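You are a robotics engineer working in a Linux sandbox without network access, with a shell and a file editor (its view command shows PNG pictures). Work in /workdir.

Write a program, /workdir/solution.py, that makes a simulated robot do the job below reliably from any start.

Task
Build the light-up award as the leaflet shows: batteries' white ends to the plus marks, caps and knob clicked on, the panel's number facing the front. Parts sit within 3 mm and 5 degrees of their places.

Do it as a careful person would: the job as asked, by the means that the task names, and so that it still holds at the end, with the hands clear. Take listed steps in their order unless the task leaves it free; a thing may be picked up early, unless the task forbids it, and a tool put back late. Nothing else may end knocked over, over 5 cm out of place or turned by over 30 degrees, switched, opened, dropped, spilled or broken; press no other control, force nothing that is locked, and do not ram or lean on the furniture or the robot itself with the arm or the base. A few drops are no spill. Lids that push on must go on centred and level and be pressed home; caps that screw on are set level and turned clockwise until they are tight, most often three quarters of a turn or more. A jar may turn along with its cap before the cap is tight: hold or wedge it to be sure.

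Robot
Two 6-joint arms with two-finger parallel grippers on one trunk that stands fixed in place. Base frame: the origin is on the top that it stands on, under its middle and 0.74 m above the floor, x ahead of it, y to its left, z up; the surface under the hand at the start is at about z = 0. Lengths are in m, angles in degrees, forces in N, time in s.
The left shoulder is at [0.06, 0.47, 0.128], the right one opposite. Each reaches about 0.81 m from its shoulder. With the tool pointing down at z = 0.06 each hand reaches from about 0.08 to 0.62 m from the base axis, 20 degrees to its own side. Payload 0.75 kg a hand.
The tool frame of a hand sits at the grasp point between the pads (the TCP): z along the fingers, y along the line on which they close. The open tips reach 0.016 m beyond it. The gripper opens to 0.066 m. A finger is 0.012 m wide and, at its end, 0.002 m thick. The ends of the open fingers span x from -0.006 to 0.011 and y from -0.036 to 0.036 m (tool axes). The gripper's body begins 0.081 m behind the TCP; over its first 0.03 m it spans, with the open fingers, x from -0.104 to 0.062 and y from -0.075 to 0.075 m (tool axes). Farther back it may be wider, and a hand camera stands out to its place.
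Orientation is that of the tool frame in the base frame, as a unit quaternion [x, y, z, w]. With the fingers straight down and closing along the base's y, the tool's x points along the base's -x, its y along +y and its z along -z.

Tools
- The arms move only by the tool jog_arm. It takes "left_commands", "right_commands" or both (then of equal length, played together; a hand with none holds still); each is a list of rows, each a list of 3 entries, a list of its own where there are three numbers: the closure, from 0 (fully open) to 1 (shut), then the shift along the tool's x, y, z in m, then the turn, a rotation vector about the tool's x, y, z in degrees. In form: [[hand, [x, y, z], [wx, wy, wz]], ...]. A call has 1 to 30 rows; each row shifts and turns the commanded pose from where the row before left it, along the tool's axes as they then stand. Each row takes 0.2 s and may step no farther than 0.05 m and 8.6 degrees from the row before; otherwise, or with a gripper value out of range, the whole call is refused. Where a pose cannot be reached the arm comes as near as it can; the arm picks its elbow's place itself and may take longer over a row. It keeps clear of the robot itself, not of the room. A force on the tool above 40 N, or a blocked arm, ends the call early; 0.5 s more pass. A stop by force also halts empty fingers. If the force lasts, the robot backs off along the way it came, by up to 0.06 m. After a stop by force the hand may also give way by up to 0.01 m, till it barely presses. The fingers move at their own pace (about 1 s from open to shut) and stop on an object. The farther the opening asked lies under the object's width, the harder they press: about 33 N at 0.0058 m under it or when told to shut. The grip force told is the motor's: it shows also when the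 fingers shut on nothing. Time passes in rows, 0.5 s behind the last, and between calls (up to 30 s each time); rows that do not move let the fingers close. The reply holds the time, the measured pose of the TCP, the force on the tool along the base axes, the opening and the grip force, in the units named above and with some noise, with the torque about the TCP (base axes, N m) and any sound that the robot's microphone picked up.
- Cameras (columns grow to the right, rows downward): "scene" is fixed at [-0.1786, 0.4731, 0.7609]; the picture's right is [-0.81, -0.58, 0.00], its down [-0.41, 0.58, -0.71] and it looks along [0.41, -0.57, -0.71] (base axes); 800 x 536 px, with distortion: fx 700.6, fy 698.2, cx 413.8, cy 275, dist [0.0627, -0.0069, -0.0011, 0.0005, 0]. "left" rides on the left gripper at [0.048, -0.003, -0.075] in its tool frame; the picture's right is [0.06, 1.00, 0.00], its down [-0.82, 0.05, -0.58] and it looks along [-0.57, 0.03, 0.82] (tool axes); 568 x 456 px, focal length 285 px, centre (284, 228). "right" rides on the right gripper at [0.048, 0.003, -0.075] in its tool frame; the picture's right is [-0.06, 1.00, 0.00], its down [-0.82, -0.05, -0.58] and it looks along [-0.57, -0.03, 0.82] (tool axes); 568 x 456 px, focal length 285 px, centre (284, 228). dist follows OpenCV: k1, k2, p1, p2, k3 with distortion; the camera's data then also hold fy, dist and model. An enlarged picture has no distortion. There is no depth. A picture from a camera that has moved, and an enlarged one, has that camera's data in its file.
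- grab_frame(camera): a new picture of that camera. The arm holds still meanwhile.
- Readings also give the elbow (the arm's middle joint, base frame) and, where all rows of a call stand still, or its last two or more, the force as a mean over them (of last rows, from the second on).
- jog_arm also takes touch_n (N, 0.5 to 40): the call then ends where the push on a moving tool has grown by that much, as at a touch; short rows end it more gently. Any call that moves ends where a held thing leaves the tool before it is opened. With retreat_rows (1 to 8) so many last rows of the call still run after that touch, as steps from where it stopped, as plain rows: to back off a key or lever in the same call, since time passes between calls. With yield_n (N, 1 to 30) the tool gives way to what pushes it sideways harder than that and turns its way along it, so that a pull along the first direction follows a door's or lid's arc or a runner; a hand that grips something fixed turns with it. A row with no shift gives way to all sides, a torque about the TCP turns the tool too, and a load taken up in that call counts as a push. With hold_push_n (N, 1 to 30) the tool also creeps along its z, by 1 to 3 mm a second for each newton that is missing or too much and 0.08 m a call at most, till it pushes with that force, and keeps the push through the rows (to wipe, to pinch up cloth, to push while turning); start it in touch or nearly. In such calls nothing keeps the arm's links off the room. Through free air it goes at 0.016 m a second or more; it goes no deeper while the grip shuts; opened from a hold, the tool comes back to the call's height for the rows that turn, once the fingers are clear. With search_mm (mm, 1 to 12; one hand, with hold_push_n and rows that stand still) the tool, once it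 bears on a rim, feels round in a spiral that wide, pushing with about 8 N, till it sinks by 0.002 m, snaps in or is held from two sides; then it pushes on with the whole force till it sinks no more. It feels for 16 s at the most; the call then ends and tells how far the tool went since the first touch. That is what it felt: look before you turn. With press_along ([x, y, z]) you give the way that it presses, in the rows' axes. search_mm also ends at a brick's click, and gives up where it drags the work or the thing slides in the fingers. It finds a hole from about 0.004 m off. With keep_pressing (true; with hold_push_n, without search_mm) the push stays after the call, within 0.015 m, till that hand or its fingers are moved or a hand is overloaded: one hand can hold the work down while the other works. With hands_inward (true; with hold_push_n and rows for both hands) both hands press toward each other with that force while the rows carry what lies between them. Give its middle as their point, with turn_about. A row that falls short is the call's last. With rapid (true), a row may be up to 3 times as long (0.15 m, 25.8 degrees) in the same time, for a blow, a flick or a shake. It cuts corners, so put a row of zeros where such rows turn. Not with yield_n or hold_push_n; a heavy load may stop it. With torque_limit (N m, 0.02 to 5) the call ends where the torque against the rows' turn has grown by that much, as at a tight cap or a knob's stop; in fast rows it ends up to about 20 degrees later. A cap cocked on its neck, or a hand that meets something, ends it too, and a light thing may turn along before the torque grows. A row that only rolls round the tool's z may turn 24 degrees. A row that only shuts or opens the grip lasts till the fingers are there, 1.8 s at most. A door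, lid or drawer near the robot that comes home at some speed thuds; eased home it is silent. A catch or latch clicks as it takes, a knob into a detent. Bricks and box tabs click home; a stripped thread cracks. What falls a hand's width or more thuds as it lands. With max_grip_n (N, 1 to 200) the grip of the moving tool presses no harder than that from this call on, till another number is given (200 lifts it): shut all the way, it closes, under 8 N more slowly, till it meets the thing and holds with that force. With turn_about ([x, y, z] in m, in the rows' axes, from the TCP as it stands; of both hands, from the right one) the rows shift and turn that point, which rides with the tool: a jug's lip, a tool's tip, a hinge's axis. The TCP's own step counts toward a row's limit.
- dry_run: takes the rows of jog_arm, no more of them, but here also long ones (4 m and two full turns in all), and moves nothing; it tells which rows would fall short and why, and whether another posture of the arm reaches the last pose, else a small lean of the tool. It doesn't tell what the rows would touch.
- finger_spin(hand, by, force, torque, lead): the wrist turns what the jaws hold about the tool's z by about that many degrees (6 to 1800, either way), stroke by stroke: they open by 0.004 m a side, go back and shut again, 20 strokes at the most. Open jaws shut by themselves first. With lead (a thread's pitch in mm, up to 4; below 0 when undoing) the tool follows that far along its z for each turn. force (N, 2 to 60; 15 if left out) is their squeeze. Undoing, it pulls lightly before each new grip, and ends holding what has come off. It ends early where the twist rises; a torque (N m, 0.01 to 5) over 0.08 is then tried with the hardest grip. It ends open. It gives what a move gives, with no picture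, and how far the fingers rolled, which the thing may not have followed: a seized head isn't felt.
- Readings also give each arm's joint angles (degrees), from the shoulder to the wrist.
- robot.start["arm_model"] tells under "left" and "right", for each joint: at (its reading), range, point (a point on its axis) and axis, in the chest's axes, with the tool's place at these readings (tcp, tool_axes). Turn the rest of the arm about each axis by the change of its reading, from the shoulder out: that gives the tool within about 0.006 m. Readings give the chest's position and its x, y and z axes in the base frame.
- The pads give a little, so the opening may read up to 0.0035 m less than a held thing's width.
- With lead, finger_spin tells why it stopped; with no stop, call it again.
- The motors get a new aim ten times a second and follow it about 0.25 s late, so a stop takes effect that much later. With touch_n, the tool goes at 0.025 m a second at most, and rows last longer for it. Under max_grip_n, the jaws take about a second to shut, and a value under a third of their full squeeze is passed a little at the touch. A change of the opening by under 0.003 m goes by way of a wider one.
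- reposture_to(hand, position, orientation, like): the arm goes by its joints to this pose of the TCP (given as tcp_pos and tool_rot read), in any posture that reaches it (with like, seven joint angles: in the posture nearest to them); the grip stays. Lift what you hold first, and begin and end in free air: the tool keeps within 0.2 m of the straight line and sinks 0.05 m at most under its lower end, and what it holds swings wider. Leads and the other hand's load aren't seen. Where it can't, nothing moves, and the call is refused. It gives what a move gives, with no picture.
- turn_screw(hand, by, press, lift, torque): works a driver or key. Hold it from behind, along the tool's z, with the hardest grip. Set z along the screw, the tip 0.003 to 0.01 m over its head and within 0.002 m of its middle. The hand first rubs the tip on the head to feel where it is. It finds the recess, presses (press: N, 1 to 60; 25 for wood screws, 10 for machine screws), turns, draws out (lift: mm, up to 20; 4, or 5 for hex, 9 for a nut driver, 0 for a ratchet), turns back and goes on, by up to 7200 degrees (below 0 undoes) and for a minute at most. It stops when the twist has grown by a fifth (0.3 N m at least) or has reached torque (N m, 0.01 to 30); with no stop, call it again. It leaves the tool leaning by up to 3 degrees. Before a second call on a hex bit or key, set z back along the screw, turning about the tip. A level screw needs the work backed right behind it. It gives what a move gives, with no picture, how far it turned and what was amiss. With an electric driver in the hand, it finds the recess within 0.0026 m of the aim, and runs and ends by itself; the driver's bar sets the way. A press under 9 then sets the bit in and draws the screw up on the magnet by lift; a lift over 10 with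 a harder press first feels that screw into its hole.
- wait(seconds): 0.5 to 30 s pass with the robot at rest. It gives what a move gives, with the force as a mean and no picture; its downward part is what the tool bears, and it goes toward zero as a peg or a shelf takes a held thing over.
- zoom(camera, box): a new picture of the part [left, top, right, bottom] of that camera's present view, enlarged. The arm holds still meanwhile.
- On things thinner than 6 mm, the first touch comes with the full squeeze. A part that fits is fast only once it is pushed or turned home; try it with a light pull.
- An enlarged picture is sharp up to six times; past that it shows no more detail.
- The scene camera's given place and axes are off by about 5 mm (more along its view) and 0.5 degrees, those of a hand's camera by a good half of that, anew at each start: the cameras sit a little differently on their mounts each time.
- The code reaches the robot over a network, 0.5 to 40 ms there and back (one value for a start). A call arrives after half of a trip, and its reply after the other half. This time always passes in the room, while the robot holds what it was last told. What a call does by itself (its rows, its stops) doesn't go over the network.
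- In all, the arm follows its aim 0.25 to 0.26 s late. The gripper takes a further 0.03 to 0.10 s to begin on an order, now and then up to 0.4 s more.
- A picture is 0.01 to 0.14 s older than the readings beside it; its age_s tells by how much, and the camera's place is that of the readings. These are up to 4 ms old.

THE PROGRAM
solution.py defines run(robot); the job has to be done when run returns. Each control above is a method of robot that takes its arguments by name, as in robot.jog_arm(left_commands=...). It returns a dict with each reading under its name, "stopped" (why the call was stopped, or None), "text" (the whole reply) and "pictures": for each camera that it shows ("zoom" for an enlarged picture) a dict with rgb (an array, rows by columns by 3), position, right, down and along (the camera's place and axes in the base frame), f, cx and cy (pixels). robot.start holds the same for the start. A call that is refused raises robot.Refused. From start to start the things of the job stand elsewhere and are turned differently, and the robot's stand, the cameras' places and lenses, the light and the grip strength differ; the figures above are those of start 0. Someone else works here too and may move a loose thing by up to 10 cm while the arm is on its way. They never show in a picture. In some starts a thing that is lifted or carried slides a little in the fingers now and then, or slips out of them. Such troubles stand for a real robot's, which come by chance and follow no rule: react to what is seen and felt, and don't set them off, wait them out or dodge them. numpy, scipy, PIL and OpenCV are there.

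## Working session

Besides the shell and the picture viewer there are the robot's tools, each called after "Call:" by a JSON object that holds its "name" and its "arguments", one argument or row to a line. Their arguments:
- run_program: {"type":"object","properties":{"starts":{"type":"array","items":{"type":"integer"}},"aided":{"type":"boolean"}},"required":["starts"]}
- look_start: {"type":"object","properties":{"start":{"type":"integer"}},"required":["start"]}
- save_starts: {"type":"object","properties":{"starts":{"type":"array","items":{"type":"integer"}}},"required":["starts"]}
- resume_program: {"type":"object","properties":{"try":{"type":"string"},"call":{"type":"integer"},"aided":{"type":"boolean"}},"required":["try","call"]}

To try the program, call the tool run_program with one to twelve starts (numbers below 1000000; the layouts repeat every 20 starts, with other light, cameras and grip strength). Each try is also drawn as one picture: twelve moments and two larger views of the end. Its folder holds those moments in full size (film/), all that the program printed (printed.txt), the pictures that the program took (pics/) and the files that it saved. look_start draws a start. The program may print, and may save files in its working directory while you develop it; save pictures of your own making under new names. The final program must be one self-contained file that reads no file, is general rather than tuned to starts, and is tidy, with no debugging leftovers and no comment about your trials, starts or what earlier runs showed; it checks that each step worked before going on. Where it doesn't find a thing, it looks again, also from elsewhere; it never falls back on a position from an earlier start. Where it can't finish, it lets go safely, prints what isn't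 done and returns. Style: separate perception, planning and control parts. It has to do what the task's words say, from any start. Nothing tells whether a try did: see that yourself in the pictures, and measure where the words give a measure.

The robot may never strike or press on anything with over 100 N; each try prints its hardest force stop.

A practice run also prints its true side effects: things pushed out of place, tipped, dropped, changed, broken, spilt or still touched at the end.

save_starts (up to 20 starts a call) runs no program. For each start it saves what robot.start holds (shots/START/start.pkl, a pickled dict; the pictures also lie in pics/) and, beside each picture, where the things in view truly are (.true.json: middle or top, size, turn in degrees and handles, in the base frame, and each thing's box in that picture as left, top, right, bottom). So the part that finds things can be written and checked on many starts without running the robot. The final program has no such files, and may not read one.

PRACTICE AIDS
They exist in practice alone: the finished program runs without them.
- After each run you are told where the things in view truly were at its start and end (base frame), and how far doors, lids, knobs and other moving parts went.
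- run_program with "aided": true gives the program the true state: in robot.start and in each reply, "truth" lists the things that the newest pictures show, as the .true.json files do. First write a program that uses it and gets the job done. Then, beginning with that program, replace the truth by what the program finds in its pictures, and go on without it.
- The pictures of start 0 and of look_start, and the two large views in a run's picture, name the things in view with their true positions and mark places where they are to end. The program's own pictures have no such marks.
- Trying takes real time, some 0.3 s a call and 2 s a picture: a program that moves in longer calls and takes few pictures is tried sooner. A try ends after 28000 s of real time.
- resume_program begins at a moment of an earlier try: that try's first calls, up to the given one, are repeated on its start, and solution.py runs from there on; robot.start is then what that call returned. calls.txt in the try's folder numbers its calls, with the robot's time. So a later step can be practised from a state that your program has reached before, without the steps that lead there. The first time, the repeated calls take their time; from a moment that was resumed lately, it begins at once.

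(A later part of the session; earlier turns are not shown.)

```bash
cd /workdir/dev; cat s20_fit.py s22_find.py
```

```text
# ======================================================================================================================
# Perception: pictures, and fitting a shape's edges to them
# ======================================================================================================================

class View:
    """A picture without distortion, and the pose of its camera (x right, y down, z along the view)."""

    def __init__(self, rgb, camera, focal, centre, valid=None, riders=(), source='scene'):
        self.rgb, self.camera, self.focal, self.centre = rgb, camera, focal, np.asarray(centre, float)
        self.source = source
        self.size = np.array(rgb.shape[1::-1])
        self.valid = np.ones(rgb.shape[:2], bool) if valid is None else valid
        self.riders = list(riders)       # shapes that stand in the way, placed in the camera's frame
        self.tones = cv2.GaussianBlur(rgb.astype(np.float32) + 25, (0, 0), 0.7)

    @classmethod
    def of(cls, picture, camera=None):
        if camera is None:
            camera = camera_pose(picture)
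        rgb, centre = picture['rgb'], np.array([picture['cx'], picture['cy']]) - PIXEL_MIDDLE
        if picture.get('dist') is not None:
            lens = np.array([[picture['f'], 0, centre[0]], [0, picture.get('fy', picture['f']), centre[1]], [0, 0, 1]])
            square = lens.copy()
            square[1, 1] = picture['f']
            rgb = cv2.undistort(rgb, lens, np.asarray(picture['dist'], float), None, square)
        return cls(rgb, camera, picture['f'], centre)

    @property
    def eye(self):
        return self.camera[:3, 3]

    def add_riders(self, riders):
        self.riders = self.riders + riders
        covered = np.zeros(self.valid.shape, np.uint8)
        for shape, place in riders:
            for solid in shape.solids:
                points = solid.ahead_of(place, 3 * MM)
                if len(points) > 2:
                    pixels = np.clip(self.centre + self.focal * points[:, :2] / points[:, 2:], -2e4, 2e4)
                    cv2.fillConvexPoly(covered, cv2.convexHull(pixels.astype(np.int32)), 1)
        self.valid = self.valid & (cv2.dilate(covered, np.ones((5, 5), np.uint8)) == 0)

    def without(self, placed):
        """The same view with the placed shapes masked out."""
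        view = copy.copy(self)
        view.add_riders([(shape, inverse(self.camera) @ place) for shape, place in placed])
        return view

    def hidden(self, points, blockers=()):
        """Which points lie behind the riders or the given placed shapes."""
        hidden = np.zeros(len(points), bool)
        for shape, place in [(shape, self.camera @ place) for shape, place in self.riders] + list(blockers):
            local = inverse(place)
            eye, local_points = apply(local, self.eye), apply(local, points)
            for solid in shape.solids:
                hidden |= solid.hides(eye, local_points, 0.4 * MM)
        return hidden

    def project(self, points):
        local = apply(inverse(self.camera), points)
        return self.centre + self.focal * local[..., :2] / np.maximum(local[..., 2:], 1e-4)

    def rays(self, pixels):
        flat = (np.asarray(pixels, float) - self.centre) / self.focal
        return unit(np.concatenate([flat, np.ones_like(flat[..., :1])], axis=-1)) @ self.camera[:3, :3].T

    def on_level(self, pixels, height):
        rays = self.rays(pixels)
        return self.eye + rays * (height - self.eye[2]) / np.minimum(rays[..., 2:], -1e-3)

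    def frames(self, pixels, border=2):
        return ((pixels >= border) & (pixels <= self.size - 1 - border)).all(axis=-1)

    def share_shown(self, points):
        return self.shows(self.project(points)).mean()

    def shows(self, pixels, border=2):
        column, row = np.moveaxis(np.clip(pixels, 0, self.size - 1).round().astype(int), -1, 0)
        return self.frames(pixels, border) & self.valid[row, column]

    def pixel_size(self, point):
        return max((point - self.eye) @ self.camera[:3, 2], 1 * MM) / self.focal

    def coarser(self, point, pixel_size):
        """The picture scaled down until a pixel covers about that much at a point."""
        factor = round(pixel_size / self.pixel_size(point))
        if factor < 2:
            return self
        columns, rows = self.size // factor
        rgb = cv2.resize(self.rgb[:rows * factor, :columns * factor], (columns, rows), interpolation=cv2.INTER_AREA)
        return View(rgb, self.camera, self.focal / factor, (self.centre + 0.5) / factor - 0.5,
                    self.valid[::factor, ::factor][:rows, :columns], self.riders, self.source)

    def sample(self, pixels, image=None):
        pixels = np.asarray(pixels, np.float32)
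        grid = pixels.reshape(-1, pixels.shape[-2], 2)
        found = cv2.remap(self.tones if image is None else image, grid, None, cv2.INTER_LINEAR,
                          borderMode=cv2.BORDER_REPLICATE)
        return found.reshape(pixels.shape[:-1] + (-1,))

    def aimed_at(self, point, pixel_size, half):
        """The picture as a camera at the same place would take it, looking straight at a point."""
        ray = point - self.eye
        camera = pose(self.eye, turn_onto(self.camera[:3, 2], ray) @ self.camera[:3, :3])
        focal = np.linalg.norm(ray) / pixel_size
        grid = np.moveaxis(np.mgrid[-half:half + 1, -half:half + 1][::-1], 0, -1) / focal
        pixels = self.project(apply(camera, np.concatenate([grid, np.ones_like(grid[..., :1])], axis=-1)))
        shrink = self.focal / focal
        source = cv2.GaussianBlur(self.rgb, (0, 0), 0.4 * shrink) if shrink > 1.5 else self.rgb
        return View(self.sample(pixels, source), camera, focal, (half, half), self.shows(pixels, 1))


PIXEL_MIDDLE = 0.5


def camera_pose(picture):
    axes = np.c_[picture['right'], picture['down'], picture['along']]
    return pose(picture['position'], Rotation.from_matrix(axes).as_matrix())


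class EdgeSamples:
    """Points on the edges of a placed shape that a view should show, with their pixels and image normals."""

    def __init__(self, view, shape, place, blockers=(), apart=0.0):
        edges = shape.seen_edges(apply(inverse(place), view.eye))
        edges = edges[view.frames(view.project(apply(place, edges[:, :3])), 3)]
        edges = edges[~view.hidden(apply(place, edges[:, :3]), blockers)]
        pixels = view.project(apply(place, edges[:, :3]))
        along = view.project(apply(place, edges[:, :3] + 0.1 * MM * edges[:, 3:6])) - pixels
        keep = np.unique((pixels / apart).round(), axis=0, return_index=True)[1] if apart else slice(None)
        self.points, self.pixels, self.weights = edges[keep, :3], pixels[keep], edges[keep, 13]
        self.along = unit(along[keep])
        self.across = self.along[:, ::-1] * [1, -1]

    def find_edges(self, view, reach):
        """For each point: how far across the edge the picture's best edge lies (pixels), and its contrast."""
        offsets = np.arange(-reach - 2, reach + 3)
        profile = sum(view.sample((self.pixels + side * self.along)[:, None] + offsets[:, None] * self.across[:, None])
                      for side in (-1.5, 0, 1.5)) / 3
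        slope = np.linalg.norm(profile[:, 2:] - profile[:, :-2], axis=2)
        before, middle, after = slope[:, :-2], slope[:, 1:-1], slope[:, 2:]
        contrast = middle / profile[:, 2:-2].mean(axis=2)
        peaks = (middle >= before) & (middle > after) & (contrast > FAINT_EDGE)
        merit = peaks * np.sqrt(np.minimum(contrast, 0.6)) * np.exp(-(offsets[2:-2] / reach) ** 2)
        best = np.arange(len(merit)), merit.argmax(axis=1)
        fine = (before[best] - after[best]) / np.minimum(2 * (before[best] - 2 * middle[best] + after[best]), -1e-6)
        return offsets[2:-2][best[1]] + np.clip(fine, -0.5, 0.5), contrast[best] * peaks[best]


FAINT_EDGE = 0.06


class Fit:
    """A fitted pose, the share of the shape's edges that were found there, and how well they pin the pose down."""

    def __init__(self, place, support, count, information):
        self.place, self.support, self.count, self.information = place, support, count, information

    def spread(self):
        return np.sqrt(np.diag(np.linalg.inv(self.information)))


def looseness(shift, tilt):
    """The information matrix of a guess that is good to so many metres and radians, along its own axes."""
    return np.diag(1 / np.r_[np.broadcast_to(shift, 3), np.broadcast_to(tilt, 3)] ** 2)


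def edge_rates(view, samples, place):
    """How many pixels each sample moves across its edge for a unit step of the shape, in its own axes."""
    to_camera = inverse(view.camera) @ place
    local = apply(to_camera, samples.points)
    depthward = -(samples.across * local[:, :2]).sum(axis=1) / local[:, 2]
    by_shift = (np.c_[samples.across, depthward] * view.focal / local[:, 2:]) @ to_camera[:3, :3]
    return np.c_[by_shift, np.cross(samples.points, by_shift)]


def fit_shape(views, shape, start, belief, trust, blockers=(), reaches=(6, 4, 3, 2, 2)):
    """Moves a shape from its start until its edges lie on those of the views, held softly to a believed pose."""
    place, information, found, expected = start, trust, 0.0, 0.0
    for reach in reaches:
        rates, misses, weights, expected = [np.zeros((0, 6))], [[]], [[]], 0.0
        for view in views:
            samples = EdgeSamples(view, shape, place, blockers)
            if len(samples.points):
                miss, contrast = samples.find_edges(view, reach)
                rates.append(edge_rates(view, samples, place))
                misses.append(miss)
                weights.append(samples.weights * np.minimum(contrast / (3 * FAINT_EDGE), 1))
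                expected += samples.weights.sum()
        rates, misses, weights = np.vstack(rates), np.concatenate(misses), np.concatenate(weights)
        to_belief, step = step_between(place, belief), np.zeros(6)
        for _ in range(4):
            robust = weights / (1 + ((misses - rates @ step) / (0.4 * reach)) ** 2) ** 2
            scaled = rates * (robust / (0.5 + 0.25 * reach) ** 2)[:, None]
            information = trust + scaled.T @ rates
            step = np.linalg.solve(information, trust @ to_belief + scaled.T @ misses)
        place = stepped(place, step)
        found = weights[np.abs(misses - rates @ step) < 1.2].sum()
    return Fit(place, found / max(expected, 1.0), expected, information)


def search_shape(view, shape, guesses, reach, pixel_size, blockers=(), keep=3):
    """Slides each guessed pose over the picture, up to a reach in metres; gives the best poses with their scores."""
    corners = apply(guesses[0], shape.corners())
    middle = corners.mean(axis=0)
    slide = int(reach / pixel_size)
    half = slide + int(1.15 * np.linalg.norm(corners - middle, axis=1).max() / pixel_size) + 4
    crop = view.aimed_at(middle, pixel_size, half)
    slopes = [cv2.Sobel(np.log(crop.tones), -1, *order, scale=0.25) for order in ((1, 0), (0, 1))]
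    total = np.sqrt((slopes[0] ** 2 + slopes[1] ** 2).sum(axis=2)) + 1e-6
    usable = cv2.erode(crop.valid.astype(np.uint8), np.ones((5, 5), np.uint8)) > 0
    answers = []
    for angle in np.arange(8) * math.pi / 8:
        slope = np.linalg.norm(slopes[0] * math.cos(angle) + slopes[1] * math.sin(angle), axis=2)
        answer = cv2.GaussianBlur((slope / total) ** 8 * total ** 2 / (total ** 2 + 0.15 ** 2), (0, 0), 0.9)
        answers.append(np.pad(np.where(usable, answer, 0.1).astype(np.float32), slide))
    results = []
    for guess in guesses:
        samples = EdgeSamples(crop, shape, guess, blockers, apart=2.0)
        bins = (np.arctan2(samples.across[:, 1], samples.across[:, 0]) * 8 / math.pi).round().astype(int) % 8
        score = np.zeros((2 * slide + 1,) * 2, np.float32)
        for (column, row), index in zip(samples.pixels.round().astype(int), bins):
            score += answers[index][row:row + 2 * slide + 1, column:column + 2 * slide + 1]
        score /= max(len(bins), 10)
        for _ in range(2):
            row, column = np.unravel_index(score.argmax(), score.shape)
            swing = turn_onto(crop.camera[:3, 2], crop.rays(crop.centre + [column - slide, row - slide]))
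            results.append((float(score[row, column]), pose(view.eye, swing) @ pose(-view.eye) @ guess, guess))
            cv2.circle(score, (int(column), int(row)), 4, 0, -1)
    return sorted(results, key=lambda result: -result[0])[:keep]


def match_shape(views, shape, guesses, reach, trust, blockers=()):
    """Finds a shape near one of the guessed poses: by sliding in each view, then by a coarse and a fine fit in all."""
    middle = apply(guesses[0], shape.corners().mean(axis=0))
    sized = [(view, max(0.4 * shape.spacing * MM, view.pixel_size(middle))) for view in views]
    coarse, fine = ([view.coarser(middle, size / parts) for view, size in sized] for parts in (1, 3))
    fits = [(fit_shape(coarse, shape, start, guess, trust, blockers), guess) for view, size in sized
            for _, start, guess in search_shape(view, shape, guesses, reach, size, blockers)]
    fit, guess = max(fits, key=lambda pair: pair[0].support)
    if coarse == views:
        return fit
    finer = fit_shape(fine, shape, fit.place, guess, trust, blockers, (5, 3, 3))
    return Fit(finer.place, fit.support, fit.count, finer.information)


# ======================================================================================================================
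# Perception: finding things by their paints, and confirming them by their edges
# ======================================================================================================================

CELL = 2 * MM
TABLE_AREA = (np.array([0.02, -0.72]), np.array([0.78, 0.72]))


def ramp(values, low, high):
    return np.clip((values - low) / (high - low), 0, 1)


def log_colours(tones):
    """Redness, yellowness and lightness, on scales on which the exposure and the colour cast only add a constant."""
    logs = np.log(tones - 15)
    return np.stack([logs[..., 0] - logs[..., 1], logs[..., 1] - logs[..., 2], logs.mean(axis=-1)], axis=-1)


def colour_cast(views):
    """The redness and yellowness that a camera gives to grey things."""
    colours = np.vstack([log_colours(view.tones[::6, ::6][view.valid[::6, ::6]]) for view in views])
    colours = colours[(colours[:, 2] > math.log(80)) & (colours[:, 2] < math.log(200)), :2]
    cast = np.percentile(colours, 15, axis=0)
    for width in (0.1, 0.06, 0.04):
        cast = np.median(colours[np.linalg.norm(colours - cast, axis=1) < width], axis=0)
    return cast


def paint_share(paint, colours):
    """How much each colour, taken against the board's grey, looks like a paint."""
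    red, yellow, light = np.moveaxis(colours, -1, 0)
    grey = 1 - ramp(np.hypot(red, yellow), 0.07, 0.15)
    return {'teal': lambda: ramp(-red, 0.06, 0.2),
            'brass': lambda: ramp(yellow, 0.38, 0.52),
            'pine': lambda: ramp(yellow, 0.2, 0.26) * (1 - ramp(yellow, 0.45, 0.55)),
            'walnut': lambda: ramp(red - yellow, 0.0, 0.07) * ramp(red, 0.1, 0.18),
            'white': lambda: grey * ramp(light, 0.12, 0.36),
            'paper': lambda: (1 - ramp(np.hypot(red, yellow), 0.1, 0.18)) * ramp(light, 0.1, 0.3),
            'dark': lambda: grey * ramp(-light, 0.12, 0.5)}[paint]()


def stencil(outline, yaw, half):
    """Weights whose sum over a chart is high where an outline is filled and its surroundings are not."""
    inside = np.zeros((2 * half + 1,) * 2, np.uint8)
    corners = outline @ rot_z(yaw)[:2, :2].T * MM / CELL + half
    cv2.fillConvexPoly(inside, (corners[:, ::-1] * 16).round().astype(np.int32), 1, shift=4)
    apart = cv2.distanceTransform(1 - inside, cv2.DIST_L2, 3)
    around = (apart > 2) & (apart < 6)
    return (inside / inside.sum() - 1.2 * around / around.sum()).astype(np.float32)


def upright_trust(place, shift, tilt):
    """Like looseness, but with the doubts given along the room's axes."""
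    axes = np.kron(np.eye(2), place[:3, :3])
    return axes.T @ looseness(shift, tilt) @ axes


def board_lightness(view, cast):
    """How light the board would look in a view."""
    pixels = np.argwhere(view.valid[::8, ::8])[:, ::-1] * 8
    flat = view.on_level(pixels, BOARD_TOP)[:, :2]
    on_table = ((flat > TABLE_AREA[0]) & (flat < TABLE_AREA[1])).all(axis=1)
    colours = log_colours(view.tones[pixels[:, 1], pixels[:, 0]])[on_table if on_table.any() else slice(None)]
    return np.percentile(colours[:, 2] - 0.15 * ramp(colours[:, 1] - cast[1], 0.05, 0.15), 45)


class Chart:
    """Some views of the table, laid together as a map of colours in which things are sought."""

    HEIGHT = 11 * MM
    LEAST_PAINT, LEAST_SUPPORT = 0.12, 0.55

    def __init__(self, bench, views, area=TABLE_AREA, least_merit=0.0):
        self.views, self.screens, self.least_merit = views, bench.screens(), least_merit
        low, high = np.maximum(area[0], TABLE_AREA[0]), np.minimum(area[1], TABLE_AREA[1])
        flat = np.moveaxis(np.mgrid[low[0]:high[0]:CELL, low[1]:high[1]:CELL], 0, -1)
        self.ground = np.dstack([flat, bench.ground(flat)])
        self.layers, self.weights = [], np.full(flat.shape[:2], 1e-3)
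        points = self.ground + Z_AXIS * self.HEIGHT
        for view in views:
            view = view.coarser(points.mean(axis=(0, 1)), CELL / 2).without(self.screens)
            pixels, cast = view.project(points), bench.casts[view.source]
            shown = view.shows(pixels)
            if shown.any():
                colours = log_colours(view.sample(pixels)[shown]) - np.r_[cast, board_lightness(view, cast)]
                weight = unit(points[shown] - view.eye)[:, 2] ** 4
                self.layers.append((shown, weight, colours.astype(np.float32)))
                self.weights[shown] += weight

    def paint(self, name):
        total = np.zeros_like(self.weights)
        for shown, weight, colours in self.layers:
            total[shown] += weight * paint_share(name, colours)
        return (total / self.weights).astype(np.float32)

    def spots(self, kind):
        """The places where the paints look most like the kind: (score, frame on the ground), best first."""
        paints = [self.paint(name) for name, _ in kind.patches]
        extent = max(np.linalg.norm(outline, axis=1).max() for _, outline in kind.patches) * MM
        best, yaws = np.full(self.weights.shape, -1, np.float32), np.zeros(self.weights.shape)
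        for yaw in kind.yaws:
            scores = [np.maximum(cv2.filter2D(paint, -1, stencil(outline, yaw, int(extent / CELL) + 7),
                                              borderType=cv2.BORDER_CONSTANT), 0)
                      for paint, (_, outline) in zip(paints, kind.patches)]
            score = scores[0] * (0.5 + 0.5 * scores[-1] if len(scores) > 1 else 1)
            yaws[score > best] = yaw
            best = np.maximum(best, score)
        while best.max() > self.LEAST_PAINT:
            index = np.unravel_index(best.argmax(), best.shape)
            yield float(best[index]), pose(self.ground[index], rot_z(yaws[index]))
            apart = np.linalg.norm(self.ground[..., :2] - self.ground[index][:2], axis=2)
            best[apart < max(0.6 * extent, 0.014)] = -1

    def best_views(self, kind, place, count):
        """The views that show most of a placed thing, and show it largest."""
        points = apply(place, kind.shape.edges[::5, :3])

        def merit(view):
            shown = view.shows(view.project(points)) & ~view.hidden(points, self.screens)
            ray = place[:3, 3] - view.eye
            return shown.mean() ** 3 * view.focal * -unit(ray)[2] / np.linalg.norm(ray)

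        merits = np.array([merit(view) for view in self.views])
        return [self.views[index] for index in np.argsort(-merits)[:count] if merits[index] > 0]

    def confirm(self, kind, spot):
        """The best fit of the kind's edges near a spot."""
        yaws = (0, -4 * DEG, 4 * DEG) if len(kind.yaws) > 1 else (0,)
        guesses = [spot @ pose(rotation=rot_z(yaw)) @ rest for rest in kind.rests for yaw in yaws]
        trust = upright_trust(guesses[0], [0.02, 0.02, 0.004], np.array([2, 2, 10]) * DEG)
        fits = [match_shape([view], kind.shape, guesses, 0.008 + 0.1 * kind.radius, trust, self.screens)
                for view in self.best_views(kind, guesses[0], 2)]
        return max(fits, key=lambda fit: fit.support * fit.count, default=None)

    def find(self, kind, taken=()):
        """The fit of the likeliest thing of a kind that is at none of the taken places, or None."""
        best, best_merit = None, self.least_merit
        free = ((score, spot) for score, spot in self.spots(kind) if not kind.overlaps(spot, taken))
        for score, spot in itertools.islice(free, 5):
            if score <= best_merit:
                break
            fit = self.confirm(kind, spot)
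            if fit is None or fit.support < self.LEAST_SUPPORT or kind.overlaps(fit.place, taken):
                continue
            if score * fit.support ** 2 > best_merit:
                best, best_merit = fit, score * fit.support ** 2
        return best


def measure(views, shape, guess, reach, trust, blockers=(), turns=((0, 0, 0),)):
    """Finds a shape within a reach of a guessed pose, trying it turned about its middle (degrees, the room's axes)."""
    middle = apply(guess, shape.corners().mean(axis=0))
    guesses = [pose(middle, turn(np.array(degrees) * DEG)) @ pose(-middle) @ guess for degrees in turns]
    return match_shape(views, shape, guesses, reach, trust, blockers)


def led_glow(view, place):
    """How strongly the row of yellow LEDs shows on a bar at a pose; not a number where that face is out of sight."""
    along = np.arange(-4 * LED_PITCH, 4 * LED_PITCH)
    points = apply(place, np.array([[(x, y, LED_LEVEL) for y in along] for x in (-1.5, 0, 1.5)]) * MM)
    pixels = view.project(points)
    shown = view.shows(pixels)
    if shown.mean() < 0.6 or unit(view.eye - points.mean(axis=(0, 1))) @ place[:3, 2] < 0.35:
        return math.nan
    yellow = log_colours(view.sample(pixels))[..., 1]
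    return abs((shown * (yellow - yellow[shown].mean()) * np.exp(2j * math.pi * along / LED_PITCH)).sum()) / shown.sum()


def wrong_way_round(view, place):
    """Whether a battery shows its teal end where its white one should be."""
    spots = np.array([[(x, end * y, 5) for x in (-3, 0, 3) for y in range(12, 22)] for end in (-1, 1)]) * MM
    white_end, teal_end = log_colours(view.sample(view.project(apply(place, spots))))[..., 0].mean(axis=1)
    return white_end < teal_end - 0.05


def upright(kind, place):
    """The pose of a thing, with a battery's arbitrary roll taken out."""
    if kind is not BATTERY:
        return place
    return place @ pose(rotation=rot_y(math.atan2(place[2, 0], place[2, 2])))
```

```bash
cd /workdir/dev; cat s50_crew.py s60_job.py
```

```text
# ======================================================================================================================
# Control: both arms at the table, getting about and looking around
# ======================================================================================================================

class Crew:
    """The two hands: one works while the other waits to the side, or watches."""

    def __init__(self, robot, bench):
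        self.bench = bench
        left, right = self.hands = [Hand(robot, side) for side in ('left', 'right')]
        left.partner, right.partner = right, left
        self.arms = [hand.arm for hand in self.hands]

    def nearest_first(self, point):
        return sorted(self.hands, key=lambda hand: np.linalg.norm(hand.arm.shoulder - point))

    def mover(self, hand, shunned=()):
        other = hand.partner
        obstacles = Obstacles(self.bench.solids(but=[hand.held, other.held]), [*other.body(), *other.load(), *shunned])
        return Mover(hand.arm, obstacles, hand.width, apply(hand.hold, hand.held.kind.skin) if hand.held else None)

    def try_going(self, hand, tool):
        goal = hand.arm.reach(tool, -2 * DEG)
        legs = goal is not None and self.mover(hand).route(hand.joints, goal)
        if legs:
            hand.follow(*legs)
        return bool(legs)

    def go(self, hand, tool):
        if not self.try_going(hand, tool):
            self.park(hand.partner)
            self.park(hand)
            if not self.try_going(hand, tool):
                raise Setback(f'the {hand.side} arm finds no free way')

    def park(self, hand):
        place = pose([0.27, hand.arm.shoulder[1], 0.28], DOWN)
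        if np.linalg.norm(difference(hand.tool, place)[:3]) > 0.04:
            self.try_going(hand, place)

    def tour(self, hand, tools, count=99):
        """Pictures from up to so many of some poses."""
        self.park(hand.partner)
        if not self.try_going(hand, raised(hand.tool, 0.03 if hand.tool[2, 3] < 0.1 else 0)):
            self.park(hand)
        hand.open_to(FULL_OPENING)
        return list(itertools.islice((hand.look() for tool in tools if self.try_going(hand, tool)), count))

    def view_from(self, hand, points, screens, *angles, shunned=()):
        """Takes a hand to a vantage from which nothing screens some points; False if there is none."""
        poses = vantage_poses(self.mover(hand, shunned), (points.min(axis=0) + points.max(axis=0)) / 2, *angles)
        clear = (tool for tool in poses if hand.share_seen(tool, points, screens) > 0.9)
        return any(self.try_going(hand, tool) for tool in itertools.islice(clear, 8))


class Scout:
    """Calibrates the arms and finds the things."""

    LED_GLOW = 0.015
    BAR_RESTS = (AS_IT_IS, BAR_ON_ITS_SIDE, HALF_TURN @ BAR_ON_ITS_SIDE, BAR_UPSIDE_DOWN)       # the likeliest first

    def __init__(self, crew):
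        self.crew, self.bench = crew, crew.bench
        self.chance = np.random.default_rng(0)

    def survey(self):
        for hand in self.crew.hands:
            self.crew.park(hand)
        tours = [self.crew.tour(hand, survey_poses(hand.arm)) for hand in self.crew.hands]
        for hand, views in zip(self.crew.hands, tours):
            self.bench.casts[hand.side] = colour_cast(views)
        calibration = self.calibrate_roughly(tours)
        views = tours[0] + tours[1]
        self.place_fixtures(views)
        for hand in self.crew.hands[::-1]:
            for count in (2, 5, 3, 3):
                if calibration.count(hand.arm) < 6 or count in (2, 5):
                    for view in self.look_over(hand, self.bench.base.place[:3, 3], count):
                        calibration.sight(view, calibration.base)
                        views.append(view)
                    calibration.solve()
        self.bench.base.place = calibration.base
        self.place_fixtures(views)
        self.place_parts(self.bench.parts, Chart(self.bench, views))

    def look_over(self, hand, target, count):
        return self.crew.tour(hand, varied_poses(hand.arm, target, self.chance), count)

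    def calibrate_roughly(self, tours):
        for _ in range(3):
            fits = [Chart(self.bench, views).find(BASE_KIND) for views in tours]
            if any(fits):
                break
            for hand, views in zip(self.crew.hands, tours):
                views += self.look_over(hand, self.chance.uniform([0.2, -0.15, 0], [0.4, 0.15, 0]), 4)
        else:
            raise Setback('the base is not to be seen')
        best = max(filter(None, fits), key=lambda fit: fit.support * fit.count)
        calibration = Calibration(self.crew.arms, best.place)
        for fit, views in zip(fits, tours):
            calibration.fingers[views[0].arm] = sight_fingers(views)
            for view in views:
                calibration.sight(view, (fit or best).place)
        calibration.solve()
        self.bench.base.place = calibration.base
        return calibration

    def place_fixtures(self, views):
        for view in views:
            view.repose()
        self.bench.leaflet.place = None
        for thing in (self.bench.leaflet, *self.bench.of_kind(PANEL)):
            self.place(thing, Chart(self.bench, views))

    def place(self, thing, chart):
        taken = [other.place for other in self.bench.of_kind(thing.kind) if other is not thing and other.sure]
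        fit = chart.find(SOUGHT_AS.get(thing.kind, thing.kind), taken)
        thing.sure = fit is not None
        if fit:
            thing.place = self.bench.grounded(thing.kind, fit.place)
        if thing.kind is PANEL:
            self.bench.stand.place = thing.place

    def place_parts(self, parts, chart):
        for thing in parts:
            self.place(thing, chart)
        for thing in parts:
            if thing.kind is BAR and thing.sure:
                self.find_leds(thing, chart.best_views(ROD, thing.place, 5))

    def search(self, thing):
        """Looks for a part around where it was last seen, then all over the table."""
        if thing.place is not None:
            last = thing.place[:3, 3]
            views = self.look_over(self.crew.nearest_first(last)[0], last, 4)
            self.place_parts([thing], Chart(self.bench, views, (last[:2] - 0.2, last[:2] + 0.2), least_merit=0.18))
        if not thing.sure:
            views = []
            for hand in self.crew.hands:
                aside = self.chance.uniform([-0.03, -0.04, 0], [0.03, 0.04, 0.03])
                views += self.crew.tour(hand, [shifted(tool, aside) for tool in survey_poses(hand.arm)])
            self.place_parts([thing], Chart(self.bench, views))
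        if not thing.sure:
            raise Setback(f'the {thing.kind.name} is not to be seen')

    def find_leds(self, bar, views):
        """Finds out which way up the bar lies: by the face that shows its LEDs, or else by those that show none."""
        glows, bar.sure = np.full(len(self.BAR_RESTS), math.nan), False
        for view in itertools.chain(views, self.looks_around(bar)):
            fit = measure([view], ROD.shape, bar.place, 12 * MM, looseness([0.01, 0.01, 0.003], 1 * DEG))
            if fit.support > 0.5:
                glows = np.fmax(glows, [led_glow(view, fit.place @ rest) for rest in self.BAR_RESTS])
            if (glows > self.LED_GLOW).any():
                break
        likeliest = np.where(np.isnan(glows), self.LED_GLOW, glows).argmax()
        bar.place, bar.sure = bar.place @ self.BAR_RESTS[likeliest], True

    def looks_around(self, bar):
        """Close pictures of the bar's top and of both its sides, as far as a hand can get them."""
        points, across = apply(bar.place, BAR.skin), heading(bar.place[:3, 0])
        for side, dips in ((0, (45, 55, 35)), (180, (45, 55, 35)), (90, (80, 70))):
            azimuths = across + (side + np.array([0, -20, 20, -35, 35])) * DEG
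            for hand in self.crew.nearest_first(bar.place[:3, 3]):
                self.crew.park(hand.partner)
                if self.crew.view_from(hand, points, self.bench.placed(but=[bar]), azimuths, np.array(dips) * DEG,
                                       (0.2, 0.27)):
                    yield hand.look_at(points, 0.025)
                    break


# ======================================================================================================================
# The job
# ======================================================================================================================

TRIES = 10              # handlings and setbacks for one seat
REPEAT_COST = 1.5       # the surcharge on a hand for each try that it has had at a part, after the first
DITHERS = ((0, 0), (0.7, 0), (-0.7, 0), (0, 0), (0, 0.6), (0, -0.6))    # mm along and across the jaws, by approach


def squared_up(hold, grip):
    """A part's pose in the tool's frame once the jaws have centred it and turned it flat against them."""
    across = grip.holding[:3, 1]
    rotation = turn_onto(hold[:3, :3] @ across, Y_AXIS) @ hold[:3, :3]
    pinched = apply(grip.holding, FINGERTIPS)
    return pose(apply(hold, pinched) * [1, 0, 1] - rotation @ pinched, rotation)


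def sits_in(kind, seat, place):
    """Whether a part at a place is down in a seat, within what the seat's play and the camera's error explain."""
    if place is None:
        return False
    miss = min((difference(seat @ twin, place, kind.middle) for twin in kind.twins), key=lambda miss: abs(miss[5]))
    height = (apply(place, kind.skin)[:, 2] - apply(seat, kind.skin)[:, 2]).max()
    return np.linalg.norm(miss[:2]) < 4.5 * MM and abs(miss[5]) < 10 * DEG and height < 4 * MM


class Builder:
    """Takes the leaflet's steps in their order, and repeats one that did not work."""

    def __init__(self, robot):
        self.bench = Bench()
        self.crew = Crew(robot, self.bench)
        self.scout = Scout(self.crew)
        self.uses = collections.Counter()       # of each arm, since the last part was built in

    def build(self):
        if not any(self.attempt('finding the kit', self.scout.survey) for _ in range(3)):
            raise Setback('the kit was not found')
        tries = collections.Counter()
        while self.bench.open_seats():
            kind, index = step = self.bench.open_seats()[0]
            tries[step] += 1
            if tries[step] > TRIES:
                raise Setback(f'fitting the {kind.name} did not work')
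            self.attempt(f'fitting the {kind.name}', self.advance, kind, kind.seats[index])

    def attempt(self, title, step, *arguments):
        try:
            self.free_hands()
            step(*arguments)
        except Setback as setback:
            print(f'While {title}, {setback}.')
            return False
        return True

    def choose(self, kind, seat):
        """The loose part that is easiest to bring to a seat, and the first handling on its way."""
        loose = [thing for thing in self.bench.of_kind(kind) if thing.seat is None]
        for thing in loose:
            if not thing.sure:
                self.scout.search(thing)
        arms = {arm: REPEAT_COST * max(self.uses[arm] - 1, 0) for arm in self.crew.arms}
        ways = [(thing, plan_way(arms, self.bench, thing, self.bench.base.place @ seat)) for thing in loose]
        thing, handling = min(ways, key=lambda way: way[1].cost if way[1] else math.inf)
        if handling is None:
            thing.sure = False
            raise Setback('no hand can get at it')
        self.uses[handling.arm] += 1
        return thing, handling

    def advance(self, kind, seat):
        """Brings a loose part one handling nearer to a seat."""
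        thing, handling = self.choose(kind, seat)
        hand = self.crew.hands[self.crew.arms.index(handling.arm)]
        self.crew.park(hand.partner)
        gauge = (Onlooker if kind is PANEL else Gauge)(self.crew, hand, kind,
                                                       inverse(self.bench.base.place) @ handling.goal)
        if kind is COVER and handling.final and not sits_in(kind, handling.goal, thing.place):
            self.look_inside(hand, gauge, handling.goal @ handling.grip.holding)
        hand.grip, thing.place = handling.grip, handling.start
        self.sight_loose(hand, thing)
        if handling.final and sits_in(kind, handling.goal, thing.place):
            self.verify(hand, thing, gauge, hand.snaps)
        elif handling.final:
            self.pick(hand, thing)
            self.insert(hand, thing, gauge)
        else:
            self.pick(hand, thing)
            self.set_down(hand, handling.goal @ inverse(hand.hold))

    def look_inside(self, hand, gauge, tool):
        """Sights the base from above the pose at which the cover will hide it, and checks what is built into it."""
        self.crew.go(hand, raised(tool, COVER.lead_in + SIGHTING_HEIGHT))
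        hand.open_to(FULL_OPENING)
        view = gauge.sight_base()
        for thing in self.bench.parts:
            if thing.seat is not None and view.share_shown(apply(gauge.base @ thing.seat, thing.kind.skin)) > 0.6:
                if gauge.find_part(view, thing.kind, thing.seat) is None:
                    thing.seat, thing.sure = None, False
                    raise Setback(f'the {thing.kind.name} under it is not in its seat')

    # ---- taking a part, and putting it down

    def sight_loose(self, hand, thing):
        """Hovers over a loose part and measures where it lies."""
        kind, grip = thing.kind, hand.grip
        shape = STAND.shape if kind is PANEL else kind.shape
        hand.open_to(grip.taking)
        self.crew.go(hand, raised(thing.place @ grip.closing, HOVER))
        view = hand.look_at(apply(thing.place, shape.corners()), 16 * MM)
        trust = upright_trust(thing.place, [0.01, 0.01, 0.003], np.array([1.5, 1.5, 6]) * DEG)
        yaws = np.outer((0,) if kind in (CAP, KNOB) else (0, -5, 5), Z_AXIS)
        fit = measure([view], shape, thing.place, 13 * MM, trust, self.bench.placed([thing, self.bench.stand]), yaws)
        if fit.support < 0.55:
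            thing.sure = False
            raise Setback('it is no longer where it was seen')
        shift, thing.place = difference(thing.place, fit.place, kind.middle), upright(kind, fit.place)
        if kind is BATTERY and wrong_way_round(view, thing.place):
            thing.place = thing.place @ HALF_TURN
            raise Setback('it lies the other way round')
        if np.linalg.norm(shift[:3]) > 8 * MM or abs(shift[5]) > 8 * DEG:
            raise Setback('it does not lie quite where it was seen')

    def pick(self, hand, thing):
        grip = hand.grip
        goal = thing.place @ grip.closing
        hand.slide(raised(goal, 0.02))
        hand.aim(goal, FINGERTIPS, tolerance((1.8, 1.8, 4), 2.5), 3 * MM)
        if hand.sink_to(goal, FINGERTIPS, 1 * MM) < 4 * MM:
            hand.shut()
        if abs(hand.width + 1.5 * MM - grip.width) > 3.5 * MM:
            hand.open_to(grip.taking)
            hand.rise(HOVER)
            thing.sure = False
            raise Setback('the fingers did not get it')
        hand.held, hand.taken_at = thing, hand.tool
        hand.hold = squared_up(inverse(hand.tool) @ thing.place, grip)
        if thing.kind is PANEL:
            hand.rise(HOVER)
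        else:
            hand.rise(SIGHTING_HEIGHT)
            weigh_up(hand)

    def set_down(self, hand, goal):
        """Lowers the held part, with the tool at a goal, until it touches; the fingers leave it lengthwise."""
        thing = hand.held
        rim = raised(goal, STAND_DEPTH * MM * (thing.kind is PANEL))
        self.crew.go(hand, raised(rim, SIGHTING_HEIGHT))
        hand.aim(rim, FINGERTIPS, tolerance(4, 1.5), 6 * MM)
        if thing.kind is PANEL:
            hand.feel_in(rim, apply(hand.hold, PANEL.foot), tolerance((1, 2, 50), 4, thing.place))
        hand.push_down(hand.TOUCH, goal[2, 3] - 15 * MM)
        if thing.kind is not PANEL:
            thing.place, thing.sure = upright(thing.kind, hand.tool @ hand.hold), thing.kind is not BAR
        hand.open_to(hand.grip.leaving)
        hand.slide(hand.tool @ pose([0, 0, -HOVER]))

    def free_hands(self):
        """Puts back what a hand still holds after a setback, and notes where anything fell that it lost."""
        for hand in self.crew.hands:
            if hand.held and hand.still_holds():
                self.set_down(hand, hand.taken_at)
            elif hand.held:
                self.write_off(hand.held, hand.tool @ hand.hold)
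                hand.open_to(hand.grip.taking)

    def write_off(self, thing, near):
        """Notes that a part has to be sought, under a pose; the panel can be taken only from its stand."""
        thing.sure = False
        if thing.kind is not PANEL:
            thing.place = pose([*near[:2, 3], self.bench.ground(near[:2, 3])], near[:3, :3])

    # ---- building a part in

    def insert(self, hand, thing, gauge):
        kind, snaps = thing.kind, hand.snaps
        self.crew.go(hand, raised(gauge.entry(), SIGHTING_HEIGHT))
        for dither in DITHERS:
            try:
                if self.approach(hand, gauge, rot_z(heading(hand.tool[:3, 0]))[:, :2] @ dither * MM):
                    break
            except Setback as setback:
                print(f'While bringing in the {kind.name}, {setback}.')
                if not hand.still_holds():
                    break
            hand.rise(SIGHTING_HEIGHT - hand.height_over(gauge.entry(), gauge.foot()))
            if np.linalg.norm(tolerance(10, 12) @ difference(AS_IT_IS, hand.hold @ hand.grip.holding, FINGERTIPS)) > 1:
                raise Setback('it has slid too far in the fingers')
        else:
            raise Setback('it does not go in')
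        self.write_off(thing, hand.tool @ hand.hold)
        if kind is PANEL:
            self.leave_upright(hand, gauge)
        hand.open_to(hand.grip.leaving)
        hand.rise(HOVER)
        self.verify(hand, thing, gauge, snaps)

    def approach(self, hand, gauge, aside):
        """One try at bringing the held part down into its seat and pushing it home."""
        kind = gauge.kind
        for _ in range(3):
            gauge.sight_from_above()
            if np.linalg.norm(tolerance(8, 4) @ difference(hand.tool, raised(gauge.entry(), SIGHTING_HEIGHT))) < 1:
                break
            hand.slide(raised(gauge.entry(), SIGHTING_HEIGHT))
        hand.aim(gauge.entry(), gauge.foot(), tolerance((1.5, 1.5, 4), (1, 1, kind.play[4] + 0.3)), 10 * MM)
        hand.sink_to(gauge.entry(), gauge.foot(), 7 * MM)
        gauge.sight_from_near()
        entry, foot = shifted(gauge.entry(), aside), gauge.foot()
        if not hand.feel_in(entry, foot, tolerance((*kind.play[:2], 100), kind.play[2:], gauge.base)):
            return False
        snapped = hand.push_down(kind.push, entry[2, 3] - kind.lead_in - 8 * MM)
        return snapped or hand.height_over(entry, foot) + kind.lead_in < 2.5 * MM

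    def leave_upright(self, hand, gauge):
        """The slot has play enough for the panel to stay leaning; between barely open fingers it rights itself."""
        for _ in range(5):
            hand.open_to(hand.grip.width + 2.5 * MM)
            hand.open_to(hand.grip.leaving)
            place = gauge.sight_part()
            lean = 0.0 if place is None else difference(gauge.seat, place, PANEL.middle)[0]
            if abs(lean) < 1.5 * MM:
                break
            goal = shifted(hand.tool, -0.6 * lean * gauge.base[:3, 0])
            hand.home_in(goal, FINGERTIPS, tolerance((0.6, 3, 10), 5, gauge.base), joints=hand.FINE_JOINTS)

    def verify(self, hand, thing, gauge, snaps):
        """Looks whether a part that was let go sits in its seat, and presses one home that has not snapped in."""
        kind = thing.kind
        place = gauge.sight_part()
        over_seat = place is not None and np.linalg.norm(place[:2, 3] - gauge.aimed[:2, 3]) < 4.5 * MM
        if kind.clicks and over_seat and (hand.snaps == snaps or not sits_in(kind, gauge.aimed, place)):
            self.press(hand, gauge)
            place = gauge.sight_part()
        if place is None:
            raise Setback('it is not to be seen in its seat')
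        thing.place, thing.sure = self.bench.base.place @ place, True
        if not sits_in(kind, gauge.aimed, place):
            raise Setback('it is not down in its seat')
        thing.place, thing.seat = self.bench.base.place @ gauge.seat, gauge.seat
        self.uses.clear()

    def press(self, hand, gauge):
        """Presses on the top of a part with the shut fingers."""
        goal = pose(apply(gauge.base @ gauge.aimed, gauge.kind.top), hand.tool[:3, :3]) @ pose(-FINGERTIPS)
        hand.shut()
        hand.aim(goal, FINGERTIPS, tolerance((1.5, 1.5, 4), 10), 12 * MM)
        hand.push_down(gauge.kind.push + 6, goal[2, 3] - 6 * MM)
        hand.rise(HOVER)
        hand.open_to(hand.grip.taking)

    # ---- the end

    def stand_clear(self):
        """Lets go of anything still held, at worst on what lies under it, and takes both hands out of the way."""
        with contextlib.suppress(Setback):
            self.free_hands()
        for hand in sorted(self.crew.hands, key=lambda hand: hand.tool[2, 3]):
            with contextlib.suppress(Setback):
                if hand.held:
                    hand.push_down(hand.TOUCH, 0.0)
                    hand.open_to(hand.grip.taking)
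                self.crew.park(hand)

    def undone(self):
        return [thing.kind.name for thing in self.bench.parts if thing.seat is None]


def run(robot):
    builder = Builder(robot)
    try:
        builder.build()
    except (Setback, robot.Refused) as trouble:
        print(f'Giving up: {trouble}.')
    builder.stand_clear()
    print(f"Not built in: {', '.join(builder.undone())}." if builder.undone() else 'The award is built.')
```

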